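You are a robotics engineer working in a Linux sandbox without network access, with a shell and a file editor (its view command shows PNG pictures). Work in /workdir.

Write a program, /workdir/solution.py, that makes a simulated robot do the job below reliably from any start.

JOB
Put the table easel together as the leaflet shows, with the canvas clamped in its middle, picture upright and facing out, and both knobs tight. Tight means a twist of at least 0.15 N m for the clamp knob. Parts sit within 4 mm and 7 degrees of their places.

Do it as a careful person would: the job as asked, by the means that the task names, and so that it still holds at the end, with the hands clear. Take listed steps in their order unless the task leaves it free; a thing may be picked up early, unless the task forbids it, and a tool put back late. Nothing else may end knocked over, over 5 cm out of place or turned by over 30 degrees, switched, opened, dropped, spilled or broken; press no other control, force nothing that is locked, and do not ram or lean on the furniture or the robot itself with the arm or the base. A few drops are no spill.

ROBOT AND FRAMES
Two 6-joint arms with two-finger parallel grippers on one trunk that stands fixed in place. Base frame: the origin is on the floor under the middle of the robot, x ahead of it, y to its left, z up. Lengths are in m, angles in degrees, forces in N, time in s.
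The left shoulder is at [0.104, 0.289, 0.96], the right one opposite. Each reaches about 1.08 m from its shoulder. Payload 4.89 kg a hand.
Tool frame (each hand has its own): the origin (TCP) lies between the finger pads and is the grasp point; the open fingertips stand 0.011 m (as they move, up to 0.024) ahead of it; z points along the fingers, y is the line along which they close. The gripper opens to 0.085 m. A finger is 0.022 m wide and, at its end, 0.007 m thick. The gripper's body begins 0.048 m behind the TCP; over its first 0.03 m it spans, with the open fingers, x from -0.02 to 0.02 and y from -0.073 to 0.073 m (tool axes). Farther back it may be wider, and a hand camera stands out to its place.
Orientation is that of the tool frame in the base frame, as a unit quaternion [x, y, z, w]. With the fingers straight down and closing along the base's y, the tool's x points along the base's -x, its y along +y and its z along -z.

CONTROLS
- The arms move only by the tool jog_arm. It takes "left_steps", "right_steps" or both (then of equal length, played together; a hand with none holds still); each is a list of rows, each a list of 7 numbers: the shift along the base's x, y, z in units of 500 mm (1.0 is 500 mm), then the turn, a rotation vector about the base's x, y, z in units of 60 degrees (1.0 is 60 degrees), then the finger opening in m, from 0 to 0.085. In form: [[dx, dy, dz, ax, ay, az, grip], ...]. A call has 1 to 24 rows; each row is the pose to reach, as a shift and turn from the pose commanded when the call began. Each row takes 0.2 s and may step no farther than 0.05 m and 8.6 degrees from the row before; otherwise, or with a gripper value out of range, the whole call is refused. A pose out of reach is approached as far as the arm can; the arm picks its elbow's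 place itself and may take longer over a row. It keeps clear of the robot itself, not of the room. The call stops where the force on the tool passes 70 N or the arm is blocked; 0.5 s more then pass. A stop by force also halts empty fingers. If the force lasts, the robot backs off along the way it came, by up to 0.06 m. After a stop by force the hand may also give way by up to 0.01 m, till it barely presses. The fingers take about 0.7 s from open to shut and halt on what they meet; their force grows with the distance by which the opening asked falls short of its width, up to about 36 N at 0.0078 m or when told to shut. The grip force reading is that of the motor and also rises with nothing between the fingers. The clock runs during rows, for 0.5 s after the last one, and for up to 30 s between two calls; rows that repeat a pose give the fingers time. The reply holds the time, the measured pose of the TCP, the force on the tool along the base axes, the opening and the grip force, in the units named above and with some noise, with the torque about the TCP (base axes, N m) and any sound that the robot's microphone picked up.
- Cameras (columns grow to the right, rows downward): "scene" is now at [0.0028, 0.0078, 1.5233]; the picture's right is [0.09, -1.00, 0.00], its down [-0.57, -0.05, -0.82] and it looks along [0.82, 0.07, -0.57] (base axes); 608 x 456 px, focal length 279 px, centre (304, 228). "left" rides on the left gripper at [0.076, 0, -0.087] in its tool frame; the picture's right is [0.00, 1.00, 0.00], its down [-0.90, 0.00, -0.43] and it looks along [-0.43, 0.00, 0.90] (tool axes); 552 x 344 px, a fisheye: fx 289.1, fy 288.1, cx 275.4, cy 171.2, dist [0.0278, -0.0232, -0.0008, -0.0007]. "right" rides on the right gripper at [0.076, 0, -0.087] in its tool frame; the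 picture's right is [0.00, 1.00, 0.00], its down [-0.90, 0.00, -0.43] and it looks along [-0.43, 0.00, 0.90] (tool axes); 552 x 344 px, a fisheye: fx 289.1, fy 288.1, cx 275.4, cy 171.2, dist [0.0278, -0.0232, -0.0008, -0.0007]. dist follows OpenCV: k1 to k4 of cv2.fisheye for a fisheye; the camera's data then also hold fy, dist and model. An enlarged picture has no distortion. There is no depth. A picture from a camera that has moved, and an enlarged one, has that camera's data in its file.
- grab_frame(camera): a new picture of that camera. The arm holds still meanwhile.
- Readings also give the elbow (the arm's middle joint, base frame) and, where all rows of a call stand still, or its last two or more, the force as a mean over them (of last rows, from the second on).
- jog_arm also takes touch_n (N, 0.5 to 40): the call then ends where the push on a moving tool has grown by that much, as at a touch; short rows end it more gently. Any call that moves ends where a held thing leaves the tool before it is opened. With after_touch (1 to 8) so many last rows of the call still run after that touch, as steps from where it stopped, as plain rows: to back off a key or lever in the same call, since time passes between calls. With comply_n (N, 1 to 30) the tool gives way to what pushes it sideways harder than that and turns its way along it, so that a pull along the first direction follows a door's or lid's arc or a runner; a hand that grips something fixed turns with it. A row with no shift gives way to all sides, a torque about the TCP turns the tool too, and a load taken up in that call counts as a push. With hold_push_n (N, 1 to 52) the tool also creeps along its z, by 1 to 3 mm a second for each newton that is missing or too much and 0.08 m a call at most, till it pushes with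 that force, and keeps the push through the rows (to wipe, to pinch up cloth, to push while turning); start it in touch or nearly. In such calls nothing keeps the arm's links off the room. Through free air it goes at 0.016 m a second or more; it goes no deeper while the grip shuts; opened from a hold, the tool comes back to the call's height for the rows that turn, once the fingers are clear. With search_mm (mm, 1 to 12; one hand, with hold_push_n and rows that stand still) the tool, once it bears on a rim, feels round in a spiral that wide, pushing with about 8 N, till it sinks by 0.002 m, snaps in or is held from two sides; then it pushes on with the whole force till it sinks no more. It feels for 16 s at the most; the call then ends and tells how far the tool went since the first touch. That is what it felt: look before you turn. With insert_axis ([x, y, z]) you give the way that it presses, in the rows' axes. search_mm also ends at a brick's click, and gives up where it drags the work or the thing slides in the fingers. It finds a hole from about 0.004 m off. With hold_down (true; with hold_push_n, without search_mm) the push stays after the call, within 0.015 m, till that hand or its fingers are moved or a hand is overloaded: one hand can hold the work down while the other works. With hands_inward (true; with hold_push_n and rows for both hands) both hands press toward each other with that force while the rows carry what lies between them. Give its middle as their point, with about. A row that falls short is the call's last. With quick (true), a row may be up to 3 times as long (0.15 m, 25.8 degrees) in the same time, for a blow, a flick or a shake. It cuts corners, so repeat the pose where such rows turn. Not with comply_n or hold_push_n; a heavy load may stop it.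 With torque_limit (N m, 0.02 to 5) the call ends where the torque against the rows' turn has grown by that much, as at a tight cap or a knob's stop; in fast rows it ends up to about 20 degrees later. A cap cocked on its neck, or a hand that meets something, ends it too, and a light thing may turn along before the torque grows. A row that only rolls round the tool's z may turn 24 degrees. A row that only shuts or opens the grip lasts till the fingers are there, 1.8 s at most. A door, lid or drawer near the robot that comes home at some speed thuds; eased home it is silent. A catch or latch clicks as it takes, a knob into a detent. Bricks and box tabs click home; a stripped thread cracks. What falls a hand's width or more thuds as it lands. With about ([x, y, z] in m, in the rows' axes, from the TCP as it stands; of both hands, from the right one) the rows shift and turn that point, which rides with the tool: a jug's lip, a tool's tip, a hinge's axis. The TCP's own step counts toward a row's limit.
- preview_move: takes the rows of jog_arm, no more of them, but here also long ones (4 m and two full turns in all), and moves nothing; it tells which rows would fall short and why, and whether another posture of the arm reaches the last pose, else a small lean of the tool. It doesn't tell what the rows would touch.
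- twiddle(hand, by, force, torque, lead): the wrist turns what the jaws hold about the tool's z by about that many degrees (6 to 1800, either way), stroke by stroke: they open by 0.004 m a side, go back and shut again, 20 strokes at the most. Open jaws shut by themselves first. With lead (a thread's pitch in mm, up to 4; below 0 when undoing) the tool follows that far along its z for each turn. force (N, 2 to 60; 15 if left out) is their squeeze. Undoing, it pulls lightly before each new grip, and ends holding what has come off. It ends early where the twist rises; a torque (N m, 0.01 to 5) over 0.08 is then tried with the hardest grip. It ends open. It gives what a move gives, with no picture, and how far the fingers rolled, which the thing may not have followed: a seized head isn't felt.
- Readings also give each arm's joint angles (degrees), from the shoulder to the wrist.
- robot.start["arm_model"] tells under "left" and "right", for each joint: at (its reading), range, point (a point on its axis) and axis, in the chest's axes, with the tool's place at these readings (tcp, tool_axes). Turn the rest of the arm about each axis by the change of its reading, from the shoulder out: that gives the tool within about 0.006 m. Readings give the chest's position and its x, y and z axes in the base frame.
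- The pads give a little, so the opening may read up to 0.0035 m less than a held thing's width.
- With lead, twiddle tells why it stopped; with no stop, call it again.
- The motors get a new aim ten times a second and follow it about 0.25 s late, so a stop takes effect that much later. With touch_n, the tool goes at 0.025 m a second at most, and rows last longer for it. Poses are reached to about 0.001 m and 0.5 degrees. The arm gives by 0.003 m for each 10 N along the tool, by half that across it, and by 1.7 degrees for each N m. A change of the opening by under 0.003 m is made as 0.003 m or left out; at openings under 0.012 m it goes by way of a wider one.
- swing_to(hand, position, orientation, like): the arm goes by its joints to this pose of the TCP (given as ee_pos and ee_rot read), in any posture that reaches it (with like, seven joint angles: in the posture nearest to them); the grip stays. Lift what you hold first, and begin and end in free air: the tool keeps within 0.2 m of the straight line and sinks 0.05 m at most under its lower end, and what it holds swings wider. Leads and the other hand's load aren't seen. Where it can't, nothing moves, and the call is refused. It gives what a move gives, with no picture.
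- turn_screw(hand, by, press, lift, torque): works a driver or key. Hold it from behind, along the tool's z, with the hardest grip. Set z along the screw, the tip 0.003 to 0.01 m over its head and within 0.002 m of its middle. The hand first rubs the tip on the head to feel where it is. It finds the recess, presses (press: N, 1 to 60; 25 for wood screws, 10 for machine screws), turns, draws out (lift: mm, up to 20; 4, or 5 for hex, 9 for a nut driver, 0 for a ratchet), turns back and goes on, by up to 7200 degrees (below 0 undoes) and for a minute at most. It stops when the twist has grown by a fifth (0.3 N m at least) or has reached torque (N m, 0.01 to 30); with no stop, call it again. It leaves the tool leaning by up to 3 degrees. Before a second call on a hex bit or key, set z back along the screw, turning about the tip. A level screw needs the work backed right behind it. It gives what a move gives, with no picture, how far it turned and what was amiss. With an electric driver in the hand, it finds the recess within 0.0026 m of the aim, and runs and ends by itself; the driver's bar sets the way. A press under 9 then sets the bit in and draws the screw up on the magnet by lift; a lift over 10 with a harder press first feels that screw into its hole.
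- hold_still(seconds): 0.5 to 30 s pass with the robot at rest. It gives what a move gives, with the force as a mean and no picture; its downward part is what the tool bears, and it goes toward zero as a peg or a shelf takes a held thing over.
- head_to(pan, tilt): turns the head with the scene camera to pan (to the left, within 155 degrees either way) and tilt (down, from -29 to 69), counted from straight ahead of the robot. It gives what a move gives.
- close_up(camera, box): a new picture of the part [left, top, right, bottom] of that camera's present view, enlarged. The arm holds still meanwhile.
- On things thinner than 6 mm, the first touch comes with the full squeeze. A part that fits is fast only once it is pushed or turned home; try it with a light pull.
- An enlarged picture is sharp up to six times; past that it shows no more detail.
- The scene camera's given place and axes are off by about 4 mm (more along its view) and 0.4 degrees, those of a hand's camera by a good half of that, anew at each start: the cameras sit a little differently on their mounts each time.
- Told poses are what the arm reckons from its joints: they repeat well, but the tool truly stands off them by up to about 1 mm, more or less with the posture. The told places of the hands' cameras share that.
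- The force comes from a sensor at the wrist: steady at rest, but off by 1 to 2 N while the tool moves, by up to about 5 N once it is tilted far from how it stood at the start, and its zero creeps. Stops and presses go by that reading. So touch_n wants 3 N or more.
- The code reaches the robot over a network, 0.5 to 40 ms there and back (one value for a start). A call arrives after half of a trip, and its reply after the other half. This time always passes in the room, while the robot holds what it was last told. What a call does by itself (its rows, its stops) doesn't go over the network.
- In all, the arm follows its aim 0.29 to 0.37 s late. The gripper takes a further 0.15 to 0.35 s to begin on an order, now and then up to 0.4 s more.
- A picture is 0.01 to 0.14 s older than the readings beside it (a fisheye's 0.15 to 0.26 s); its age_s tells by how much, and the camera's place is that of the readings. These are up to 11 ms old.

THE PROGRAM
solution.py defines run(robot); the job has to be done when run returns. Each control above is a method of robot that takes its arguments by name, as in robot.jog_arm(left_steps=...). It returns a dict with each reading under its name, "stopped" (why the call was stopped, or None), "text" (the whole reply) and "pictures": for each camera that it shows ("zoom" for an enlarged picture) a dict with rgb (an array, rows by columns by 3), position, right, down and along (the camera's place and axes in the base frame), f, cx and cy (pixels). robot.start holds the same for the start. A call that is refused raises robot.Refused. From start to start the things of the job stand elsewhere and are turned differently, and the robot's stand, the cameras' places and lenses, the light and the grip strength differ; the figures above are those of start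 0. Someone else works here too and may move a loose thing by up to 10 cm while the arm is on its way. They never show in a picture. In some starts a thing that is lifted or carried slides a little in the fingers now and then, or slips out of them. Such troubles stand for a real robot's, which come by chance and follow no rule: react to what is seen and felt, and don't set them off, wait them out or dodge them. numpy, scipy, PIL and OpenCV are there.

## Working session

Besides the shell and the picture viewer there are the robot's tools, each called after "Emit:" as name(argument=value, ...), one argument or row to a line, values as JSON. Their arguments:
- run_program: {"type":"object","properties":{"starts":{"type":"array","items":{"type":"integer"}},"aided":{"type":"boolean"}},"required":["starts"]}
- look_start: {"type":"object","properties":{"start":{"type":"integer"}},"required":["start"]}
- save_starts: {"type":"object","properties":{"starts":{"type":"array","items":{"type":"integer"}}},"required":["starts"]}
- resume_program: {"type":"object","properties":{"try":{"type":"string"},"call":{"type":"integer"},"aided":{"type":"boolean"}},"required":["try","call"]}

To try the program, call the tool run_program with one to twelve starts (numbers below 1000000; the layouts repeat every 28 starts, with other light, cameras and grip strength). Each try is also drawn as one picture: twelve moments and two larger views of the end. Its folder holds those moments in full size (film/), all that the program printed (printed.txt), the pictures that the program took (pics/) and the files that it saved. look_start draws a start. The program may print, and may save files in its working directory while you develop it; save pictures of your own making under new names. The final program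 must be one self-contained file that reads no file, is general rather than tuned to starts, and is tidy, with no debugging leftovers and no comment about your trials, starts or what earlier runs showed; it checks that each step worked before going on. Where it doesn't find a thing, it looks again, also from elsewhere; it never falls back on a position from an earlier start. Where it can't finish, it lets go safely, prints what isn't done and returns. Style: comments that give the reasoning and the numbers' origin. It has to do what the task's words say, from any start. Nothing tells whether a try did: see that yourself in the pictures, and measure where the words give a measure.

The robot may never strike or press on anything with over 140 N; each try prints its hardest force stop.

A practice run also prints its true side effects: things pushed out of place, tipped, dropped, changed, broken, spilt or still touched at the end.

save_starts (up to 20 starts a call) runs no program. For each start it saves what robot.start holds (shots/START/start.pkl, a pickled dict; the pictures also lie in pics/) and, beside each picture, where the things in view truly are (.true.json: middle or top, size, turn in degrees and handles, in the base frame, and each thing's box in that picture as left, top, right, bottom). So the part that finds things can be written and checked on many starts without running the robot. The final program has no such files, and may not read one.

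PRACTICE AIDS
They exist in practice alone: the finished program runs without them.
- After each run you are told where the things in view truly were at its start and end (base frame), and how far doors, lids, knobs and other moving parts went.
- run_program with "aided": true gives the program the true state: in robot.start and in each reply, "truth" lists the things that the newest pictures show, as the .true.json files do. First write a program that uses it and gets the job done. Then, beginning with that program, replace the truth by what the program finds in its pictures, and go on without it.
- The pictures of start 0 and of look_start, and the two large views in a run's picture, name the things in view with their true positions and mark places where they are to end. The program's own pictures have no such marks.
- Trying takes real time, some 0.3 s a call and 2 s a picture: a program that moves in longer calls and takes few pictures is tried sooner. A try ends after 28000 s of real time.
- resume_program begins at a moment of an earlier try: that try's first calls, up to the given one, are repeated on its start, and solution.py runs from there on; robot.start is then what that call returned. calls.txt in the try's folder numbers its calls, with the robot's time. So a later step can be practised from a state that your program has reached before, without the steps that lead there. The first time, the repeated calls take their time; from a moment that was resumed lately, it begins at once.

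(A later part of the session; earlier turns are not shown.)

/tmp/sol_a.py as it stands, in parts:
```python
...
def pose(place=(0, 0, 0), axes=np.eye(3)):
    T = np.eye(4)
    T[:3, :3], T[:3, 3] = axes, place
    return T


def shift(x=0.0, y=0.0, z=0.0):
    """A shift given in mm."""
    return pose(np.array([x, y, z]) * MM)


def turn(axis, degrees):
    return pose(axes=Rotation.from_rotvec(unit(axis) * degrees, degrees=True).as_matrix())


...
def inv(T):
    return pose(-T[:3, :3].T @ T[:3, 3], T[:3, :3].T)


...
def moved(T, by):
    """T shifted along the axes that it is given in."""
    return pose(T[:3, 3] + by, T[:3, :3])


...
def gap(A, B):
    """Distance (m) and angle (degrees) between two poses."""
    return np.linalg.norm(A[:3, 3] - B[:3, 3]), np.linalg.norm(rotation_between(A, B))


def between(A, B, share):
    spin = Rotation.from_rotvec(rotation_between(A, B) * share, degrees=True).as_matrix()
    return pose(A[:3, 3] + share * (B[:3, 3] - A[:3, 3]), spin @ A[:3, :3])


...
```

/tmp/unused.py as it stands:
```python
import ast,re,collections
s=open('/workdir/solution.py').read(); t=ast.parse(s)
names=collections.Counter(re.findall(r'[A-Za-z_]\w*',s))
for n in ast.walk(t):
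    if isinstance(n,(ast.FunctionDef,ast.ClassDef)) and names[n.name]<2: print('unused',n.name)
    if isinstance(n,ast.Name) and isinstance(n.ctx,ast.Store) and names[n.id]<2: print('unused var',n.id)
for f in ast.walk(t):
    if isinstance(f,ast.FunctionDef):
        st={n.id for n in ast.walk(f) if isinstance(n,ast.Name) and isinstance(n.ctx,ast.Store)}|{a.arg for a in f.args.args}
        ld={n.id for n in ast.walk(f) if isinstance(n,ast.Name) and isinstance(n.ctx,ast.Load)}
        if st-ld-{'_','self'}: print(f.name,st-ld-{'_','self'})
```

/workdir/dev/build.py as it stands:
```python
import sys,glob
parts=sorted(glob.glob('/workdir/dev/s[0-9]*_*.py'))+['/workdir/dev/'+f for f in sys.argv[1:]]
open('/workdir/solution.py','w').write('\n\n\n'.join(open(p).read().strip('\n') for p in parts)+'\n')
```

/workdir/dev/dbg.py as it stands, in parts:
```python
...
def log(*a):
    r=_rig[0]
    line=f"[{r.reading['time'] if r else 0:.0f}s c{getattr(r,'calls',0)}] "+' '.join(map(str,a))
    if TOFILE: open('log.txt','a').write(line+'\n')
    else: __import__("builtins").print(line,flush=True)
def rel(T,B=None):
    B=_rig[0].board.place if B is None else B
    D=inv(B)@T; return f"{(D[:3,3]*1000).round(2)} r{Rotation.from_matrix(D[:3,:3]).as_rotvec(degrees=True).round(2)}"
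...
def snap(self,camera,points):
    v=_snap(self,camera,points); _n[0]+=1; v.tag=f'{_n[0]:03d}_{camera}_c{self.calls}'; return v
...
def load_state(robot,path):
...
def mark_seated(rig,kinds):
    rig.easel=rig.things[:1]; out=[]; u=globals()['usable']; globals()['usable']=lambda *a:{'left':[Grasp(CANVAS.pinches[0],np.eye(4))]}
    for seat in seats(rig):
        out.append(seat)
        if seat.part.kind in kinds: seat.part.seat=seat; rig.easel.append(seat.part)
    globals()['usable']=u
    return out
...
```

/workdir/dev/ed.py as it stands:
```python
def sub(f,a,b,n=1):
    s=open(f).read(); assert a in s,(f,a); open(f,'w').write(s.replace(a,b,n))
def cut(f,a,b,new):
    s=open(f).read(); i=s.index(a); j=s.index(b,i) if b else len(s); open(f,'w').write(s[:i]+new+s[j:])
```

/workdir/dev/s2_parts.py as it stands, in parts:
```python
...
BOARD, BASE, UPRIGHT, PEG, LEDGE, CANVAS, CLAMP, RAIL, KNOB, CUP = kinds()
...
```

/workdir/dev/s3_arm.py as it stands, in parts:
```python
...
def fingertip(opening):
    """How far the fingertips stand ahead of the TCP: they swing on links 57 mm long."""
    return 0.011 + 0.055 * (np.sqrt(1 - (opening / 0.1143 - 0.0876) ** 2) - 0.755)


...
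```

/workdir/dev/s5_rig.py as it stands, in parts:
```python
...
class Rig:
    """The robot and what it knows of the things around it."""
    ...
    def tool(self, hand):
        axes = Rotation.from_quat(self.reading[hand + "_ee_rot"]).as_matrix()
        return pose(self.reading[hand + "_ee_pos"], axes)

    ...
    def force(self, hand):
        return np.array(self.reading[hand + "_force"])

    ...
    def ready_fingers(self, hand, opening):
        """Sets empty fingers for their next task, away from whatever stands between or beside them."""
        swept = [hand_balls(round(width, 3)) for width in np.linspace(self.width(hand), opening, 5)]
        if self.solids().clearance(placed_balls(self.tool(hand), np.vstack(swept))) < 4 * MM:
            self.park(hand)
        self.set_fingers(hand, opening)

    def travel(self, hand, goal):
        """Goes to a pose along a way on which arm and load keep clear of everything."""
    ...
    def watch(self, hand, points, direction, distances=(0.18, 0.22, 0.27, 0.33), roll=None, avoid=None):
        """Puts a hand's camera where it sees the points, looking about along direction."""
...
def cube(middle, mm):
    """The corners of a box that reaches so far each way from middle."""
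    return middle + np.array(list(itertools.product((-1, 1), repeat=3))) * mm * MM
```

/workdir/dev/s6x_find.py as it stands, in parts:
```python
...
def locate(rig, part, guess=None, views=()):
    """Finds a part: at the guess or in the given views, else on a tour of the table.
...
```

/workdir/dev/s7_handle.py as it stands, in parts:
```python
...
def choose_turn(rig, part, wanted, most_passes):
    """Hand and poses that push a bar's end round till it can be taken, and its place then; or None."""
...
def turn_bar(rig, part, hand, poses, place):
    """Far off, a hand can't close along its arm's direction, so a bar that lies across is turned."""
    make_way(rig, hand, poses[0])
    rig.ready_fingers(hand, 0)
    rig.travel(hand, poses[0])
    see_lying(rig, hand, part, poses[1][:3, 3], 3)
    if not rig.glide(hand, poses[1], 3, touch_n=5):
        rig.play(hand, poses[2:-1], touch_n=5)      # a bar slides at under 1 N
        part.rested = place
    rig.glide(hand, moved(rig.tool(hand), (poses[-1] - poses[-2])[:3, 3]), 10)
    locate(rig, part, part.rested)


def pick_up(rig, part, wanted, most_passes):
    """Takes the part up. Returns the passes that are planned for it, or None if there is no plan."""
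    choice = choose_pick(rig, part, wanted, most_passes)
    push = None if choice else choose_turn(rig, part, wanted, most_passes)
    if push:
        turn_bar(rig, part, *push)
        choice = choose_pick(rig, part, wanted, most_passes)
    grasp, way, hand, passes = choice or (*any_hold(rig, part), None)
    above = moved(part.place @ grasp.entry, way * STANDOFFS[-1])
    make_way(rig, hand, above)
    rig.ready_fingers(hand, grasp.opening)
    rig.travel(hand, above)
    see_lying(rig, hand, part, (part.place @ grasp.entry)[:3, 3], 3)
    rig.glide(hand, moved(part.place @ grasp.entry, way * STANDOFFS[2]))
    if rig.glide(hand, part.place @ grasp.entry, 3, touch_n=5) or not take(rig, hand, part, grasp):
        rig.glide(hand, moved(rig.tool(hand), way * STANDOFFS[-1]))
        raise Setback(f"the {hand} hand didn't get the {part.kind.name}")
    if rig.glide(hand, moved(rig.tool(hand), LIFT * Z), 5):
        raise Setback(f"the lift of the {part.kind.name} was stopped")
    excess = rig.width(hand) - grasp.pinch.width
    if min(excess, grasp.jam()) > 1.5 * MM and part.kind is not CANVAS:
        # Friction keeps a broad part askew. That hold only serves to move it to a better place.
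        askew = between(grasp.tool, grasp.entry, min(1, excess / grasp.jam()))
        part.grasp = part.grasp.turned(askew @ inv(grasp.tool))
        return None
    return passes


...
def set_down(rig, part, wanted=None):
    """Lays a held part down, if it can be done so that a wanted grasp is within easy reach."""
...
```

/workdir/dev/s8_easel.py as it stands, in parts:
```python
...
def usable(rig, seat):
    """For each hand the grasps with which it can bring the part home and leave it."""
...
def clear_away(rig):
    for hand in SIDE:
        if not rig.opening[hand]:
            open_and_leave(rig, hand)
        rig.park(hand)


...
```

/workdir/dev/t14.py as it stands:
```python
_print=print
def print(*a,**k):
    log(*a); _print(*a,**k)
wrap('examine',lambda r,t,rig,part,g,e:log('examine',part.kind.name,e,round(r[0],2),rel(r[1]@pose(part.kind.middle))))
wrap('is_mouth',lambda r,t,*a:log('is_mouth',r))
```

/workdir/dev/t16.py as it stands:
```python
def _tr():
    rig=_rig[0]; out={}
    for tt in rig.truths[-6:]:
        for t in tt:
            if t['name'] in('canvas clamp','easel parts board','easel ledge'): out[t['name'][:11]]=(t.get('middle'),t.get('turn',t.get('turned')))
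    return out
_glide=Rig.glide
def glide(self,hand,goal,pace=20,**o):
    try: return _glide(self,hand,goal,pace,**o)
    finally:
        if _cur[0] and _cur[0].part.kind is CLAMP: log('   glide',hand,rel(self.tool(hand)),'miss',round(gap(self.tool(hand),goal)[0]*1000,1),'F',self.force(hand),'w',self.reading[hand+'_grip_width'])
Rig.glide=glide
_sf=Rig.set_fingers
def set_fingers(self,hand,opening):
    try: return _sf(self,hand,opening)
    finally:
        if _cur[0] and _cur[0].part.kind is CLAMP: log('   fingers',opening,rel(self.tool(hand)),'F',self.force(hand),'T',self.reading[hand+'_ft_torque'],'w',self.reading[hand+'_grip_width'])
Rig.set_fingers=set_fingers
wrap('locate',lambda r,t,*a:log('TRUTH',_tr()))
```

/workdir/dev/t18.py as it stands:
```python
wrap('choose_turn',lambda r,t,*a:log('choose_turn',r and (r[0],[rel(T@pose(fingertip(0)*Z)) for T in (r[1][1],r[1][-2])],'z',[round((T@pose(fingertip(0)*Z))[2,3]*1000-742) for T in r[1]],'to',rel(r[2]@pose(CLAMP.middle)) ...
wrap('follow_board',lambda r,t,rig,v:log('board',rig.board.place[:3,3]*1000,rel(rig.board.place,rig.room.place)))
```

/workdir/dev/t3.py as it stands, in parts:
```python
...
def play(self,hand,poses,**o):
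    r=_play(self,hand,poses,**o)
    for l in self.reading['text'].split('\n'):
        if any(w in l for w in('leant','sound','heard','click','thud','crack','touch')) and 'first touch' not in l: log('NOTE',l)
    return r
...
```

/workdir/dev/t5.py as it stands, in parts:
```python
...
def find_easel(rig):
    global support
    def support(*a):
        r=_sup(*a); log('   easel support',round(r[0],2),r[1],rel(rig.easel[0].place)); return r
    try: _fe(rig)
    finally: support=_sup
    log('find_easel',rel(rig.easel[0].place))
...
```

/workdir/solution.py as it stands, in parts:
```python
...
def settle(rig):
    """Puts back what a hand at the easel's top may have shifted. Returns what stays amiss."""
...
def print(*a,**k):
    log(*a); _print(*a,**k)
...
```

Emit:
resume_program(
  try="047_start5046",
  call=271,
  aided=true,
)

```text
start 5046: the program ran to its end; ended at 881 s after 114 calls; force stops 0; side effects: none; picture: runs/048_start5046/film.png
truly, at the start (base frame, m): easel upright middle [0.835, 0.306, 0.757], turned -90.0 degrees; ledge peg middle [0.715, 0.151, 0.768], turned -90.0 degrees; easel upright middle [0.835, 0.246, 0.757], turned -90.0 degrees; ledge peg middle [0.715, 0.051, 0.768], turned -90.0 degrees; easel ledge middle [0.805, 0.377, 0.753], turned 0.0 degrees; painted canvas middle [0.945, -0.179, 0.807], turned -90.0 degrees; canvas clamp middle [1.005, -0.133, 0.745], turned -93.0 degrees; easel top rail middle [0.805, 0.466, 0.748], turned 0.0 degrees; rinsing cup middle [0.789, -0.056, 0.763], turned 94.0 degrees; clamp knob middle [0.775, -0.125, 0.75], turned 30.0 degrees; clamp knob middle [0.684, -0.143, 0.75], turned -19.0 degrees
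truly, at the end (base frame, m): easel upright middle [0.907, 0.156, 0.916], turned -90.0 degrees; ledge peg middle [0.888, 0.155, 0.845], turned 96.0 degrees; easel upright middle [0.907, 0.046, 0.916], turned -90.0 degrees; ledge peg middle [0.887, 0.046, 0.845], turned 95.0 degrees; easel ledge middle [0.89, 0.101, 0.863], turned -90.0 degrees; painted canvas middle [0.895, 0.101, 0.933], turned -90.0 degrees; canvas clamp middle [0.915, 0.101, 1.0], turned -90.0 degrees; easel top rail middle [0.805, 0.466, 0.748], turned 0.0 degrees; rinsing cup middle [0.789, -0.056, 0.763], turned 94.0 degrees; clamp knob middle [0.775, -0.125, 0.75], turned 30.0 degrees; clamp knob middle [0.684, -0.143, 0.75], turned -19.0 degrees; easel base middle [0.872, 0.101, 0.776], turned -90.0 degrees; easel parts board middle [0.835, 0.101, 0.75], turned -90.0 degrees; easel leaflet middle [1.105, 0.311, 0.863], turned -91.0 degrees
Setback: the clamp isn't home.
```

```bash
cd /workdir/runs/048_start5046; grep -v -E "carry|joint|NOTE" log.txt | head -42 | cut -c1-200; grep -E "slide|Setback" log.txt | cut -c1-140
```

```text
[601s c271] == usable clamp {'left': [0.0, 0.0], 'right': [0.0, 0.0]} 0.0s
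[601s c271] pick None 4.1s
[601s c271] pick ('right', np.float64(0.049), '[-8.2  -6.62 19.47] r[-110.4  -110.4   -29.58]', array([0., 0., 1.]), 'skew', 0, 'passes', 2) 0.6s
[601s c271] choose_turn ('right', ['[ 133.31 -173.92    6.2 ] r[-103.64  104.95  -38.07]', '[ 222.85 -207.82   -5.73] r[-103.64  104.95  -38.07]'], 'z', [66, 6, 6, 6, 6, 6, 6, 6, 4, 3, -4, -6, -6, -6,
[609s c272]    fingers 0 [  65.13 -125.28  219.88] r[-94.72 -86.38 -38.54] F [-1.1 -0.3  0.3] T [-0.01, -0.14, -0.01] w 0.0
[619s c276] see_lying [ 176.62 -232.47   -6.53] r[ 0.36 24.78 -3.33]
[625s c277]    glide right [ 117.68 -173.97   24.35] r[-103.48  105.25  -38.19] miss 0.6 F [0.5 0.3 1. ] w 0.0
[625s c278] STOP jog_arm stopped in row 6 (right hand): the force on the tool changed by as much as was asked; the commanded pose now lies on the row's line, as far along as the tool go
[629s c279]    glide right [ 134.74 -170.22   85.35] r[-103.9   104.73  -38.01] miss 0.8 F [0.9 0.  0.6] w 0.0
[639s c284] examine clamp True 0.22 [ 203.38 -261.89   -2.55] r[ -9.82   7.47 -52.73]
[661s c290] examine clamp False 0.88 [ 178.13 -236.43    3.55] r[ 1.75 25.22 -8.8 ]
[661s c290] TRUTH {'easel ledge': (None, None), 'canvas clam': (None, None), 'easel parts': (None, None)}
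[661s c290] pick None 0.2s
[661s c290] any_hold right 0.049 0.085 [ 175.58 -243.69   22.48] r[-133.26  -63.11  -38.13] [0. 0. 1.] skew 28 7.6s
[673s c291]    fingers 0.085 [ 105.92 -200.08  170.66] r[137.98  76.29  24.52] F [0.3 0.6 0.4] T [-0.08, 0.09, 0.02] w 0.0853
[676s c293] see_lying [ 183.96 -237.13   -4.01] r[ 1.63 25.28 -8.56]
[678s c294]    glide right [ 176.53 -242.61   47.43] r[-132.98  -63.61  -38.11] miss 1.0 F [-0.9 -0.9  0.2] w 0.0853
[680s c295]    glide right [ 176.14 -243.52   22.93] r[-133.29  -63.29  -38.11] miss 0.4 F [-0.7 -0.6  0.5] w 0.0853
[682s c296]    fingers 0 [ 177.34 -243.62   28.43] r[-132.44  -64.2   -38.56] F [ 1.4 -0.5  9.2] T [0.29, -0.27, 0.35] w 0.0559
[682s c296] take True right 0.0559 38.5 [ 4.25  0.   -4.33] r[-0.    0.41  0.  ]
[686s c297]    glide right [ 176.82 -244.3    63.13] r[-132.48  -64.14  -38.06] miss 0.9 F [-1.  -0.9 -0.4] w 0.0507
[686s c297] pick ('left', np.float64(0.049), '[ -8.2  -33.38  26.59] r[-119.27  119.27   15.7 ]', array([0., 0., 1.]), 'skew', 0, 'passes', 1) 1.0s
[711s c304]    glide right [ -30.28 -348.58   46.19] r[128.16 -83.04  61.74] miss 0.7 F [0.9 1.4 0. ] w 0.0499
[711s c305] STOP jog_arm stopped in row 10 (right hand): the force on the tool changed by as much as was asked; the commanded pose now lies on the row's line, as far along as the tool g
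[713s c305]    glide right [ -29.98 -348.19   40.29] r[128.16 -83.04  61.74] miss 16.8 F [1.1 1.2 1.3] w 0.0499
[714s c306]    fingers 0.058 [ -30.08 -348.19   40.29] r[128.74 -82.59  61.78] F [1.  1.5 0.6] T [-0.13, 0.18, -0.1] w 0.0588
[717s c307]    glide right [ -47.41 -325.38   67.66] r[128.74 -82.59  61.78] miss 0.3 F [1.  1.3 0.3] w 0.0588
[717s c307] set_down [ -28.45 -358.34   10.72] r[  14.61    2.88 -147.86]
[724s c312] examine clamp True 0.84 [ -16.43 -357.77    9.03] r[  12.4     3.5  -145.58]
[734s c316] examine clamp False 0.86 [ -16.17 -357.54    8.98] r[  13.25    3.85 -145.47]
[734s c316] TRUTH {'easel ledge': (None, None), 'canvas clam': (None, None), 'easel parts': (None, None)}
[734s c316] pick ('left', np.float64(0.049), '[ -8.2  -47.58  26.59] r[-119.27  119.27   15.7 ]', array([0., 0., 1.]), 'skew', 0, 'passes', 1) 1.0s
[746s c319]    fingers 0.063 [-365.18  398.44  338.17] r[ -0.26 179.85   0.48] F [0.4 0.  0.4] T [0.0, 0.05, 0.0] w 0.0629
[757s c324] see_lying [ -22.12 -361.3     3.25] r[  12.51    4.03 -145.41]
[758s c325]    glide left [ -45.71 -320.59   56.26] r[ 77.81 142.47   2.28] miss 0.7 F [-0.7 -0.3  0.4] w 0.0629
[761s c326]    glide left [ -46.2  -320.21   30.76] r[ 77.64 142.17   2.77] miss 0.4 F [-0.1 -0.2  0.6] w 0.0629
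[764s c327]    fingers 0 [ -46.2  -320.11   30.86] r[ 77.65 142.02   2.77] F [ 0.  -0.5  0.6] T [0.09, 0.0, 0.02] w 0.0491
[764s c327] take True left 0.0491 38.9 [0.1  0.   0.03] r[ 0.   -0.28  0.  ]
[766s c328]    glide left [ -46.52 -319.69   65.06] r[ 77.64 142.17   2.77] miss 0.9 F [-0.2 -0.5 -1.5] w 0.0491
[773s c330]    fingers 0.037 [-363.83 -601.16  338.38] r[  0.1  179.85   0.12] F [-0.8 -0.1 -0.5] T [0.02, -0.13, 0.03] w 0.0369
[776s c333] see_held 0.9 [(0.97, 243.0), (0.86, 394.0)] grasp [ -7.91 -47.96  26.65] r[-119.29  119.85   16.37]
[778s c334]    glide right [ -62.74 -363.32  171.98] r[-32.35 149.53  52.36] miss 0.6 F [-1.3 -0.9 -0.2] w 0.0369
[833s c358]   slide [ 0.08 -0.02 38.53] r[ 0.08 -0.01 -0.05] F[0.8  1.01 0.56] T[-0.03  0.23  0.08]
[836s c359]   slide [-0.23 -0.23  5.54] r[ 0.6  -0.28 -0.06] F[0.13 0.91 4.7 ] T[0.18 0.21 0.15]
[838s c360]   slide [-0.05  0.06  3.86] r[ 0.49 -0.17 -0.07] F[0.54 1.21 0.31] T[-0.06  0.21  0.04]
[838s c360] Setback: the clamp isn't home.
[847s c363]   slide [ 0.41 -0.33 79.16] r[ 0.44 -0.23 -0.13] F[0.67 0.71 0.74] T[-0.06  0.27  0.06]
[871s c378]   slide [-0.26  0.43 38.5 ] r[-0.08 -0.11  0.15] F[0.73 0.91 0.95] T[-0.06  0.3   0.04]
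[874s c379]   slide [-0.15  0.2   3.84] r[-0.08 -0.11  0.15] F[0.93 0.81 0.99] T[-0.06  0.3   0.06]
[877s c380]   slide [-1.29 -0.25 -1.01] r[-0.01 -0.51  0.1 ] F[1.06 1.12 2.44] T[-0.03  0.23  0.  ]
```

```bash
cd /workdir/dev; cat > t20.py <<'E'
def run(robot):
    rig=load_state(robot,'/workdir/runs/047_start5046/state5.pkl')
    ss=mark_seated(rig,(UPRIGHT,PEG,LEDGE,CANVAS)); seat=next(s for s in ss if s.part.kind is CLAMP); part=seat.part
    wanted=usable(rig,seat); hand,poses,place=choose_turn(rig,part,wanted,3)
    rig.ready_fingers(hand,0); rig.travel(hand,poses[0]); rig.glide(hand,poses[1],3,touch_n=5)
    rig.watch('left',cube(poses[5][:3,3],20),(0.3,-1,-0.35),(0.22,0.27))
    for k,T in enumerate(poses[2:-1]):
        rig.play(hand,[T])
        log('ROW',k,rel(rig.tool(hand)@pose(fingertip(0)*Z))[:24],rel(T@pose(fingertip(0)*Z))[:24],rig.force(hand))
        if k in(1,4,9,16): rig.snap('left',cube(poses[7][:3,3],70))
        if np.linalg.norm(rig.force(hand))>16: break
    rig.glide(hand,shift(z=60)@rig.tool(hand),10)
    locate(rig,part,place)
E
python3 build.py dbg.py t3.py t5.py t14.py t16.py t18.py t20.py
```

```text
(no output)
```

Emit:
resume_program(
  try="047_start5046",
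  call=271,
  aided=true,
)

```text
start 5046: the program crashed; ended at 626 s after 5 calls; force stops 0; side effects: none; picture: runs/049_start5046/film.png
truly, at the start (base frame, m): easel upright middle [0.835, 0.306, 0.757], turned -90.0 degrees; ledge peg middle [0.715, 0.151, 0.768], turned -90.0 degrees; easel upright middle [0.835, 0.246, 0.757], turned -90.0 degrees; ledge peg middle [0.715, 0.051, 0.768], turned -90.0 degrees; easel ledge middle [0.805, 0.377, 0.753], turned 0.0 degrees; painted canvas middle [0.945, -0.179, 0.807], turned -90.0 degrees; canvas clamp middle [1.005, -0.133, 0.745], turned -93.0 degrees; easel top rail middle [0.805, 0.466, 0.748], turned 0.0 degrees; rinsing cup middle [0.789, -0.056, 0.763], turned 94.0 degrees; clamp knob middle [0.775, -0.125, 0.75], turned 30.0 degrees; clamp knob middle [0.684, -0.143, 0.75], turned -19.0 degrees
truly, at the end (base frame, m): easel upright middle [0.908, 0.156, 0.916], turned -90.0 degrees; ledge peg middle [0.889, 0.155, 0.845], turned 96.0 degrees; easel upright middle [0.907, 0.046, 0.916], turned -90.0 degrees; ledge peg middle [0.889, 0.046, 0.845], turned 96.0 degrees; easel ledge middle [0.89, 0.101, 0.863], turned -90.0 degrees; painted canvas middle [0.895, 0.102, 0.933], turned -89.0 degrees; canvas clamp middle [1.005, -0.133, 0.745], turned -93.0 degrees; rinsing cup middle [0.789, -0.056, 0.763], turned 94.0 degrees; clamp knob middle [0.775, -0.125, 0.75], turned 30.0 degrees; clamp knob middle [0.684, -0.143, 0.75], turned -19.0 degrees; easel base middle [0.872, 0.101, 0.776], turned -90.0 degrees; easel parts board middle [0.835, 0.101, 0.75], turned -90.0 degrees; manikin hips middle [0.905, -0.374, 0.777], turned -90.0 degrees; manikin hand middle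 [0.805, -0.384, 0.764], turned -90.0 degrees; manikin thigh middle [0.905, -0.451, 0.788], turned -90.0 degrees; easel leaflet middle [1.105, 0.311, 0.863], turned -91.0 degrees
Traceback (most recent call last):
  File "solution.py", line 2903, in run
    rig.watch('left',cube(poses[5][:3,3],20),(0.3,-1,-0.35),(0.22,0.27))
    ~~~~~~~~~^^^^^^^^^^^^^^^^^^^^^^^^^^^^^^^^^^^^^^^^^^^^^^^^^^^^^^^^^^^
  File "solution.py", line 1070, in watch
    raise Short(f"no place for the {hand} camera")
<run_path>.Short: no place for the left camera
```

```bash
cd /workdir/dev; sed -i "/rig.watch('left'/d; s/rig.snap('left',cube(poses\[7\]\[:3,3\],70))/rig.snap('scene',cube(poses[7][:3,3],70))/" t20.py; python3 build.py dbg.py t3.py t5.py t14.py t16.py t18.py t20.py
```

```text
(no output)
```

Emit:
resume_program(
  try="047_start5046",
  call=271,
  aided=true,
)

```text
start 5046: the program ran to its end; ended at 657 s after 33 calls; force stops 0; side effects: none; picture: runs/050_start5046/film.png
truly, at the start (base frame, m): easel upright middle [0.835, 0.306, 0.757], turned -90.0 degrees; ledge peg middle [0.715, 0.151, 0.768], turned -90.0 degrees; easel upright middle [0.835, 0.246, 0.757], turned -90.0 degrees; ledge peg middle [0.715, 0.051, 0.768], turned -90.0 degrees; easel ledge middle [0.805, 0.377, 0.753], turned 0.0 degrees; painted canvas middle [0.945, -0.179, 0.807], turned -90.0 degrees; canvas clamp middle [1.005, -0.133, 0.745], turned -93.0 degrees; easel top rail middle [0.805, 0.466, 0.748], turned 0.0 degrees; rinsing cup middle [0.789, -0.056, 0.763], turned 94.0 degrees; clamp knob middle [0.775, -0.125, 0.75], turned 30.0 degrees; clamp knob middle [0.684, -0.143, 0.75], turned -19.0 degrees
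truly, at the end (base frame, m): easel upright middle [0.908, 0.156, 0.916], turned -90.0 degrees; ledge peg middle [0.889, 0.156, 0.845], turned 96.0 degrees; easel upright middle [0.907, 0.046, 0.916], turned -90.0 degrees; ledge peg middle [0.888, 0.046, 0.845], turned 95.0 degrees; easel ledge middle [0.89, 0.101, 0.863], turned -90.0 degrees; painted canvas middle [0.895, 0.102, 0.933], turned -89.0 degrees; canvas clamp middle [1.044, -0.166, 0.746], turned -142.0 degrees; easel top rail middle [0.805, 0.466, 0.748], turned 0.0 degrees; rinsing cup middle [0.789, -0.056, 0.763], turned 94.0 degrees; clamp knob middle [0.775, -0.125, 0.75], turned 30.0 degrees; clamp knob middle [0.684, -0.143, 0.75], turned -19.0 degrees; manikin hips middle [0.905, -0.374, 0.777], turned -90.0 degrees; easel base middle [0.872, 0.101, 0.776], turned -90.0 degrees; easel parts board middle [0.835, 0.101, 0.75], turned -90.0 degrees; manikin hand middle [0.805, -0.384, 0.764], turned -90.0 degrees; manikin thigh middle [0.905, -0.451, 0.788], turned -90.0 degrees
```

```bash
cd /workdir/runs/050_start5046; grep -E "ROW|examine|STOP" log.txt | cut -c1-130
```

```text
[627s c277] ROW 0 [ 138.09 -174.05    5.99 [ 138.31 -174.17    6.2  [0.5 0.3 0.5]
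[628s c278] ROW 1 [ 143.32 -174.36    6.3  [ 143.3  -174.41    6.2  [ 0.3 -0.2  0.8]
[628s c280] ROW 2 [ 149.12 -175.05    6.5  [ 149.2  -174.59    6.21 [0.1 0.6 1.4]
[629s c281] ROW 3 [ 154.55 -175.02    7.44 [ 155.08 -175.09    6.21 [-3.4 -0.8  2.4]
[630s c282] ROW 4 [ 160.72 -176.04    6.41 [ 160.93 -175.88    6.21 [0.5 0.  0.6]
[631s c284] ROW 5 [ 166.36 -177.02    6.84 [ 166.72 -176.99    6.22 [0.2 0.4 0.5]
[632s c285] ROW 6 [ 171.82 -178.13    4.52 [ 172.46 -178.39    4.22 [0.3 0.5 0.6]
[633s c286] ROW 7 [ 177.85 -180.2     3.95 [ 178.11 -180.1     3.23 [0.2 0.4 1.5]
[634s c287] ROW 8 [ 183.63 -182.43   -3.47 [ 183.66 -182.1    -3.77 [0.5 0.1 0.4]
[634s c288] ROW 9 [ 188.94 -184.42   -5.57 [ 189.1  -184.39   -5.76 [0.6 0.2 0.7]
[635s c290] ROW 10 [ 194.64 -187.32   -5.56 [ 194.42 -186.95   -5.76 [0.1 0.4 0.8]
[636s c291] ROW 11 [ 199.14 -189.82   -5.76 [ 199.59 -189.79   -5.76 [0.2 0.5 0.3]
[637s c292] ROW 12 [ 204.54 -192.61   -5.85 [ 204.61 -192.9    -5.75 [0.4 0.6 0.6]
[638s c293] ROW 13 [ 209.55 -195.81   -6.05 [ 209.45 -196.26   -5.75 [-0.1  0.5  0.5]
[638s c294] ROW 14 [ 214.05 -200.     -5.64 [ 214.12 -199.88   -5.74 [0.1 0.6 0.3]
[639s c295] ROW 15 [ 218.35 -203.6    -5.74 [ 218.59 -203.73   -5.73 [0.4 0.4 0.6]
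[640s c296] ROW 16 [ 222.76 -208.2    -5.73 [ 222.85 -207.82   -5.73 [0.4 0.4 0.5]
[657s c304] examine clamp True 0.89 [ 209.01 -266.89    4.49] r[  1.73  13.47 -51.78]
```

```bash
cd /workdir/dev; cat > /tmp/e.py <<'E'
from ed import *
sub('s7_handle.py',"rig.play(hand, poses[2:-1], touch_n=5)      # a bar slides at under 1 N","rig.play(hand, poses[2:-1], touch_n=10)     # a bar slides at 1 N, over an edge at about 5 N")
E
PYTHONPATH=. python3 /tmp/e.py; cat > t20.py <<'E'
def run(robot):
    rig=load_state(robot,'/workdir/runs/047_start5046/state5.pkl')
    ss=mark_seated(rig,(UPRIGHT,PEG,LEDGE,CANVAS)); seat=next(s for s in ss if s.part.kind is CLAMP); part=seat.part
    wanted=usable(rig,seat)
    r=pick_up(rig,part,wanted,3); log('PICKED',r and len(r))
    set_down(rig,part); clear_away(rig)
    true=rig.board.place; places=[(t,t.place) for t in [rig.board,*rig.things]]
    for off in (shift(20,-5)@turn(Z,1.7),shift(32,-7)@turn(Z,3.5)):
        for t,p in places: t.place=true@off@inv(true)@p
        find_easel(rig); log('BOARD ERR',rel(rig.board.place,true),'base',rel(rig.easel[0].place,true),[round(gap(t.place,p)[0]*1000) for t,p in places])
    # only the easel off
    for t,p in places: t.place=p
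    rig.easel[0].place=true@shift(8,3)@turn(Z,2); find_easel(rig); log('BOARD ERR',rel(rig.board.place,true),'base',rel(rig.easel[0].place,true))
E
cat >> t18.py <<'E'
_fb=follow_board
def follow_board(rig,views):
    global support
    old=support
    def support(*a):
        r=_sup(*a); log('   board support',round(r[0],2),r[1]); return r
    try: _fb(rig,views)
    finally: support=old
E
python3 build.py dbg.py t3.py t5.py t14.py t16.py t18.py t20.py
```

```text
(no output)
```

Emit:
resume_program(
  try="047_start5046",
  call=271,
  aided=true,
)

```text
start 5046: the program ran to its end; ended at 794 s after 67 calls; force stops 0; side effects: none; picture: runs/051_start5046/film.png
truly, at the start (base frame, m): easel upright middle [0.835, 0.306, 0.757], turned -90.0 degrees; ledge peg middle [0.715, 0.151, 0.768], turned -90.0 degrees; easel upright middle [0.835, 0.246, 0.757], turned -90.0 degrees; ledge peg middle [0.715, 0.051, 0.768], turned -90.0 degrees; easel ledge middle [0.805, 0.377, 0.753], turned 0.0 degrees; painted canvas middle [0.945, -0.179, 0.807], turned -90.0 degrees; canvas clamp middle [1.005, -0.133, 0.745], turned -93.0 degrees; easel top rail middle [0.805, 0.466, 0.748], turned 0.0 degrees; rinsing cup middle [0.789, -0.056, 0.763], turned 94.0 degrees; clamp knob middle [0.775, -0.125, 0.75], turned 30.0 degrees; clamp knob middle [0.684, -0.143, 0.75], turned -19.0 degrees
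truly, at the end (base frame, m): easel upright middle [0.908, 0.156, 0.916], turned -90.0 degrees; ledge peg middle [0.889, 0.156, 0.845], turned 96.0 degrees; easel upright middle [0.908, 0.046, 0.916], turned -90.0 degrees; ledge peg middle [0.889, 0.046, 0.845], turned 96.0 degrees; easel ledge middle [0.89, 0.101, 0.863], turned -90.0 degrees; painted canvas middle [0.895, 0.102, 0.933], turned -89.0 degrees; canvas clamp middle [0.708, 0.291, 0.75], turned -93.0 degrees; easel top rail middle [0.805, 0.466, 0.748], turned 0.0 degrees; rinsing cup middle [0.789, -0.056, 0.763], turned 94.0 degrees; clamp knob middle [0.775, -0.125, 0.75], turned 30.0 degrees; clamp knob middle [0.684, -0.143, 0.75], turned -19.0 degrees; easel base middle [0.872, 0.101, 0.776], turned -90.0 degrees; easel parts board middle [0.835, 0.101, 0.75], turned -90.0 degrees; easel leaflet middle [1.105, 0.311, 0.863], turned -91.0 degrees; manikin waist middle [0.723, -0.479, 0.751], turned -90.0 degrees
```

```bash
cd /workdir/runs/051_start5046; grep -E "pick|PICK|take|examine|STOP|support|BOARD|any_hold" log.txt | cut -c1-150
```

```text
[601s c271] pick None 5.1s
[601s c271] pick ('right', np.float64(0.049), '[-8.2  -6.62 19.47] r[-110.4  -110.4   -29.58]', array([0., 0., 1.]), 'skew', 0, 'passes', 2) 0.6s
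[626s c278] STOP jog_arm stopped in row 6 (right hand): the force on the tool changed by as much as was asked; the commanded pose now lies on the row'
[641s c284] examine clamp True 0.25 [ 187.45 -240.59    4.52] r[ -5.05   6.5  -38.34]
[664s c290] examine clamp False 0.87 [ 178.11 -236.74    3.62] r[  2.05  25.17 -10.15]
[664s c290] pick None 0.3s
[664s c290] any_hold right 0.049 0.085 [ 174.71 -247.03   22.32] r[-135.29  -60.8   -37.34] [0. 0. 1.] skew 28 10.4s
[690s c296] take True right 0.0572 36.3 [ 4.83  0.   -4.37] r[-0.    0.46  0.  ]
[693s c297] PICKED None
[720s c308] STOP jog_arm stopped in row 11 (right hand): the force on the tool changed by as much as was asked; the commanded pose now lies on the row
[734s c313]    easel support 0.49 609 [0.86 5.27 0.14] r[-0.14 -0.22 -1.41]
[734s c313]    easel support 0.79 589 [-16.28   6.08  -1.81] r[ 0.02 -0.4  -1.93]
[734s c313]    easel support 0.79 589 [-16.38   6.1   -1.73] r[ 0.03 -0.39 -1.95]
[734s c313]    easel support 0.79 591 [-16.35   6.07  -1.74] r[ 0.01 -0.42 -1.92]
[734s c313]    easel support 0.78 606 [-16.75   5.92  -0.13] r[-0.01 -1.58 -2.02]
[734s c313]    easel support 0.54 626 [-8.43  5.94  0.32] r[-0.08  0.28 -1.79]
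[748s c319]    easel support 0.75 2137 [-18.62   5.56  -0.2 ] r[-0.02  0.3  -1.95]
[748s c320]    board support 0.23 1692
[748s c320]    board support 0.84 1729
[748s c320] BOARD ERR [ 0.2   0.03 -0.  ] r[-0. -0.  0.] base [ 1.22  0.01 -0.2 ] r[-0.02  0.3  -0.25] [0, 1, 2, 2, 2, 2, 0, 1, 0, 0, 0, 0, 0]
[748s c321]    easel support 0.44 614 [-4.13  7.44 -0.19] r[-0.2  -0.44 -2.76]
[748s c321]    easel support 0.79 607 [-28.49   9.36  -1.32] r[ 0.   -0.35 -3.74]
[748s c321]    easel support 0.79 608 [-28.44   9.36  -1.34] r[-0.01 -0.36 -3.81]
[748s c321]    easel support 0.53 638 [-11.39   7.98   2.89] r[-0.25 -1.73 -3.8 ]
[748s c321]    easel support 0.54 605 [-21.23  13.71  -0.76] r[-0.54 -1.31 -8.9 ]
[748s c321]    easel support 0.47 631 [-6.51  7.73  1.17] r[-0.29 -1.01 -3.41]
[767s c328]    easel support 0.73 2089 [-30.32   8.92  -0.21] r[-0.24  0.38 -3.83]
[767s c329]    board support 0.19 1797
[767s c329]    board support 0.85 1697
[767s c329] BOARD ERR [ 0.25 -0.05 -0.  ] r[-0.   -0.   -0.02] base [ 1.19  0.06 -0.21] r[-0.25  0.37 -0.33] [0, 1, 2, 2, 2, 2, 1, 1, 0, 0, 0, 0, 0]
[767s c330]    easel support 0.78 628 [ 1.98  0.41 -0.59] r[ 0.03 -0.3  -0.17]
[767s c330]    easel support 0.79 596 [ 3.17  0.52 -1.66] r[-0.01 -0.39 -0.27]
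[767s c330]    easel support 0.8 596 [ 3.17  0.53 -1.67] r[ 0.01 -0.39 -0.27]
[767s c330]    easel support 0.79 593 [ 3.11  0.53 -1.62] r[-0.   -0.39 -0.23]
[767s c330]    easel support 0.8 594 [ 3.16  0.52 -1.65] r[-0.01 -0.37 -0.3 ]
[767s c330]    easel support 0.38 629 [7.3  9.88 1.27] r[-1.07  0.29 13.75]
[790s c337]    easel support 0.69 2041 [ 1.21  0.05 -0.44] r[-0.23  0.39 -0.21]
[790s c338]    board support 0.82 1861
[790s c338]    board support 0.84 1862
[790s c338] BOARD ERR [0. 0. 0.] r[0. 0. 0.] base [ 1.21  0.05 -0.44] r[-0.23  0.39 -0.21]
```

```bash
cd /workdir/dev; cat > /tmp/e.py <<'E'
from ed import *
cut('s7_handle.py','    if not rig.glide(hand, poses[1], 3, touch_n=5):','def pick_up(','''    if not rig.glide(hand, poses[1], 3, touch_n=5):
        # A bar slides at 1 N. Where it wedges on an edge, it gives way in the pause after a step.
        free, start = rig.force(hand), part.place
        for count, step in enumerate(poses[2:-1], 1):
            rig.line(hand, step, 7, rest=0, touch_n=10)
            if np.linalg.norm(rig.force(hand) - free) > 14:
                break
            part.rested = between(start, place, count / len(poses[2:-1]))
    rig.glide(hand, moved(rig.tool(hand), (poses[-1] - poses[-2])[:3, 3]), 10)
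    locate(rig, part, part.rested)


''')
E
PYTHONPATH=. python3 /tmp/e.py; cat > t20.py <<'E'
_line=Rig.line
def line(self,hand,goal,*a,**k):
    r=_line(self,hand,goal,*a,**k)
    if k.get('touch_n')==10: log('ROW',rel(self.tool(hand)@pose(fingertip(0)*Z))[:24],self.force(hand),bool(r))
    return r
Rig.line=line
def run(robot):
    rig=load_state(robot,'/workdir/runs/047_start5046/state5.pkl')
    ss=mark_seated(rig,(UPRIGHT,PEG,LEDGE,CANVAS)); seat=next(s for s in ss if s.part.kind is CLAMP); part=seat.part
    wanted=usable(rig,seat)
    r=pick_up(rig,part,wanted,3); log('PICKED',r and len(r))
E
python3 build.py dbg.py t3.py t5.py t14.py t16.py t18.py t20.py
```

```text
(no output)
```

Emit:
resume_program(
  try="047_start5046",
  call=271,
  aided=true,
)

```text
start 5046: the program ran to its end; ended at 675 s after 37 calls; force stops 0; side effects: ea clamp is still touched; picture: runs/052_start5046/film.png
truly, at the start (base frame, m): easel upright middle [0.835, 0.306, 0.757], turned -90.0 degrees; ledge peg middle [0.715, 0.151, 0.768], turned -90.0 degrees; easel upright middle [0.835, 0.246, 0.757], turned -90.0 degrees; ledge peg middle [0.715, 0.051, 0.768], turned -90.0 degrees; easel ledge middle [0.805, 0.377, 0.753], turned 0.0 degrees; painted canvas middle [0.945, -0.179, 0.807], turned -90.0 degrees; canvas clamp middle [1.005, -0.133, 0.745], turned -93.0 degrees; easel top rail middle [0.805, 0.466, 0.748], turned 0.0 degrees; rinsing cup middle [0.789, -0.056, 0.763], turned 94.0 degrees; clamp knob middle [0.775, -0.125, 0.75], turned 30.0 degrees; clamp knob middle [0.684, -0.143, 0.75], turned -19.0 degrees
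truly, at the end (base frame, m): easel upright middle [0.908, 0.156, 0.916], turned -90.0 degrees; ledge peg middle [0.889, 0.156, 0.845], turned 96.0 degrees; easel upright middle [0.907, 0.046, 0.916], turned -90.0 degrees; ledge peg middle [0.888, 0.046, 0.845], turned 95.0 degrees; easel ledge middle [0.89, 0.101, 0.863], turned -90.0 degrees; painted canvas middle [0.895, 0.102, 0.933], turned -89.0 degrees; canvas clamp middle [1.044, -0.166, 0.781], turned -142.0 degrees; easel top rail middle [0.805, 0.466, 0.748], turned 0.0 degrees; rinsing cup middle [0.789, -0.056, 0.763], turned 94.0 degrees; clamp knob middle [0.775, -0.125, 0.75], turned 30.0 degrees; clamp knob middle [0.684, -0.143, 0.75], turned -19.0 degrees; manikin hips middle [0.905, -0.374, 0.777], turned -90.0 degrees; manikin thigh middle [0.905, -0.451, 0.788], turned -90.0 degrees; manikin hand middle [0.805, -0.384, 0.764], turned -90.0 degrees; manikin forearm middle [0.805, -0.449, 0.77], turned -90.0 degrees; easel base middle [0.872, 0.101, 0.776], turned -90.0 degrees
```

```bash
cd /workdir/runs/052_start5046; grep -E "pick|PICK|take|examine|ROW|any_hold|fingers 0 " log.txt | cut -c1-140
```

```text
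[601s c271] pick None 5.7s
[601s c271] pick ('right', np.float64(0.049), '[-8.2  -6.62 19.47] r[-110.4  -110.4   -29.58]', array([0., 0., 1.]), 'skew', 0, 'passes', 2)
[611s c272]    fingers 0 [  65.13 -125.28  219.78] r[-94.72 -86.38 -38.54] F [-1.5 -0.2 -0.1] T [0.04, -0.17, -0.1] w 0.0
[628s c278] ROW [ 138.74 -174.33    7.54 [0.6 0.  0.8] False
[629s c279] ROW [ 143.74 -174.51    6.33 [0.6 0.1 0.6] False
[630s c280] ROW [ 149.27 -174.48    6.76 [ 0.4 -0.2  0.9] False
[630s c281] ROW [ 155.24 -175.4     7.04 [0.  0.2 0.8] False
[631s c282] ROW [ 160.84 -176.3     6.44 [0.7 0.3 0.2] False
[632s c283] ROW [ 167.04 -177.19    7.25 [0.3 0.4 0.7] False
[633s c284] ROW [ 172.54 -178.29    4.75 [-0.1  0.3  1.1] False
[634s c285] ROW [ 177.75 -180.29    3.96 [0.4 0.4 0.8] False
[635s c286] ROW [ 184.16 -182.29   -3.23 [0.4 0.5 0.9] False
[636s c287] ROW [ 188.95 -184.68   -5.74 [0.3 0.2 0.6] False
[637s c288] ROW [ 194.56 -186.89   -5.12 [0.1 0.1 0.9] False
[638s c289] ROW [ 199.86 -189.77   -5.33 [0.3 0.4 0.5] False
[638s c290] ROW [ 204.79 -192.82   -4.89 [0.2 0.6 0.5] False
[639s c291] ROW [ 209.04 -196.23   -5.54 [0.5 0.1 0.6] False
[640s c292] ROW [ 214.   -199.41   -4.88 [0.4 0.3 0.4] False
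[641s c293] ROW [ 219.07 -203.85   -5.21 [0.5 0.2 0.8] False
[642s c294] ROW [ 223.07 -208.45   -4.7  [0.2 0.5 0.5] False
[655s c300] examine clamp True 0.91 [ 208.91 -266.91    3.79] r[  1.93  13.66 -51.95]
[655s c300] pick ('right', np.float64(0.049), '[ -8.2  -49.22  19.47] r[-110.4   110.4    29.58]', array([0., 0., 1.]), 'skew', 0, 'passes',
[672s c307]    fingers 0 [ 173.49 -298.73   22.77] r[-46.6  150.6   29.06] F [ 0.  -1.4  0.2] T [0.15, -0.04, 0.11] w 0.0489
[672s c307] take True right 0.0489 38.5 [-0.28  0.    0.51] r[0.   0.14 0.  ]
[675s c308] PICKED 1
```

```bash
cd /workdir/dev; cat > /tmp/e.py <<'E'
from ed import *
sub('s7_handle.py',"        # A bar slides at 1 N. Where it wedges on an edge, it gives way in the pause after a step.\n        free, start = rig.force(hand), part.place\n        for count, step in enumerate(poses[2:-1], 1):",
"        # A bar slides at 1 N, but one that leans can catch. Short steps give it time to settle.\n        free, start, steps = rig.force(hand), part.place, poses[2:-1]\n        for count, step in enumerate(steps, 1):")
sub('s7_handle.py',"count / len(poses[2:-1]))","count / len(steps))")
E
PYTHONPATH=. python3 /tmp/e.py; python3 build.py; cp ../solution.py solution_053.py; awk 'length>105' ../solution.py; python3 /tmp/unused.py; cd /workdir; python3 -c "import solution; print('ok')" 2>&1 | tail -3; sed -n '/^def turn_bar/,/^def pick_up/p' solution.py; diff dev/solution_046.py solution.py | grep -c '^[<>]'; grep -n "room.place" solution.py
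```

```text
ok
def turn_bar(rig, part, hand, poses, place):
    """Far off, a hand can't close along its arm's direction, so a bar that lies across is turned."""
    make_way(rig, hand, poses[0])
    rig.ready_fingers(hand, 0)
    rig.travel(hand, poses[0])
    see_lying(rig, hand, part, poses[1][:3, 3], 3)
    if not rig.glide(hand, poses[1], 3, touch_n=5):
        # A bar slides at 1 N, but one that leans can catch. Short steps give it time to settle.
        free, start, steps = rig.force(hand), part.place, poses[2:-1]
        for count, step in enumerate(steps, 1):
            rig.line(hand, step, 7, rest=0, touch_n=10)
            if np.linalg.norm(rig.force(hand) - free) > 14:
                break
            part.rested = between(start, place, count / len(steps))
    rig.glide(hand, moved(rig.tool(hand), (poses[-1] - poses[-2])[:3, 3]), 10)
    locate(rig, part, part.rested)


def pick_up(rig, part, wanted, most_passes):
108
1133:            rig.things, rig.easel, rig.room.place = parts, parts[:1], rig.board.place
1408:    core = np.r_[apply(inv(rig.room.place), part.middle()), 0.25 * part.kind.size.min()]
```

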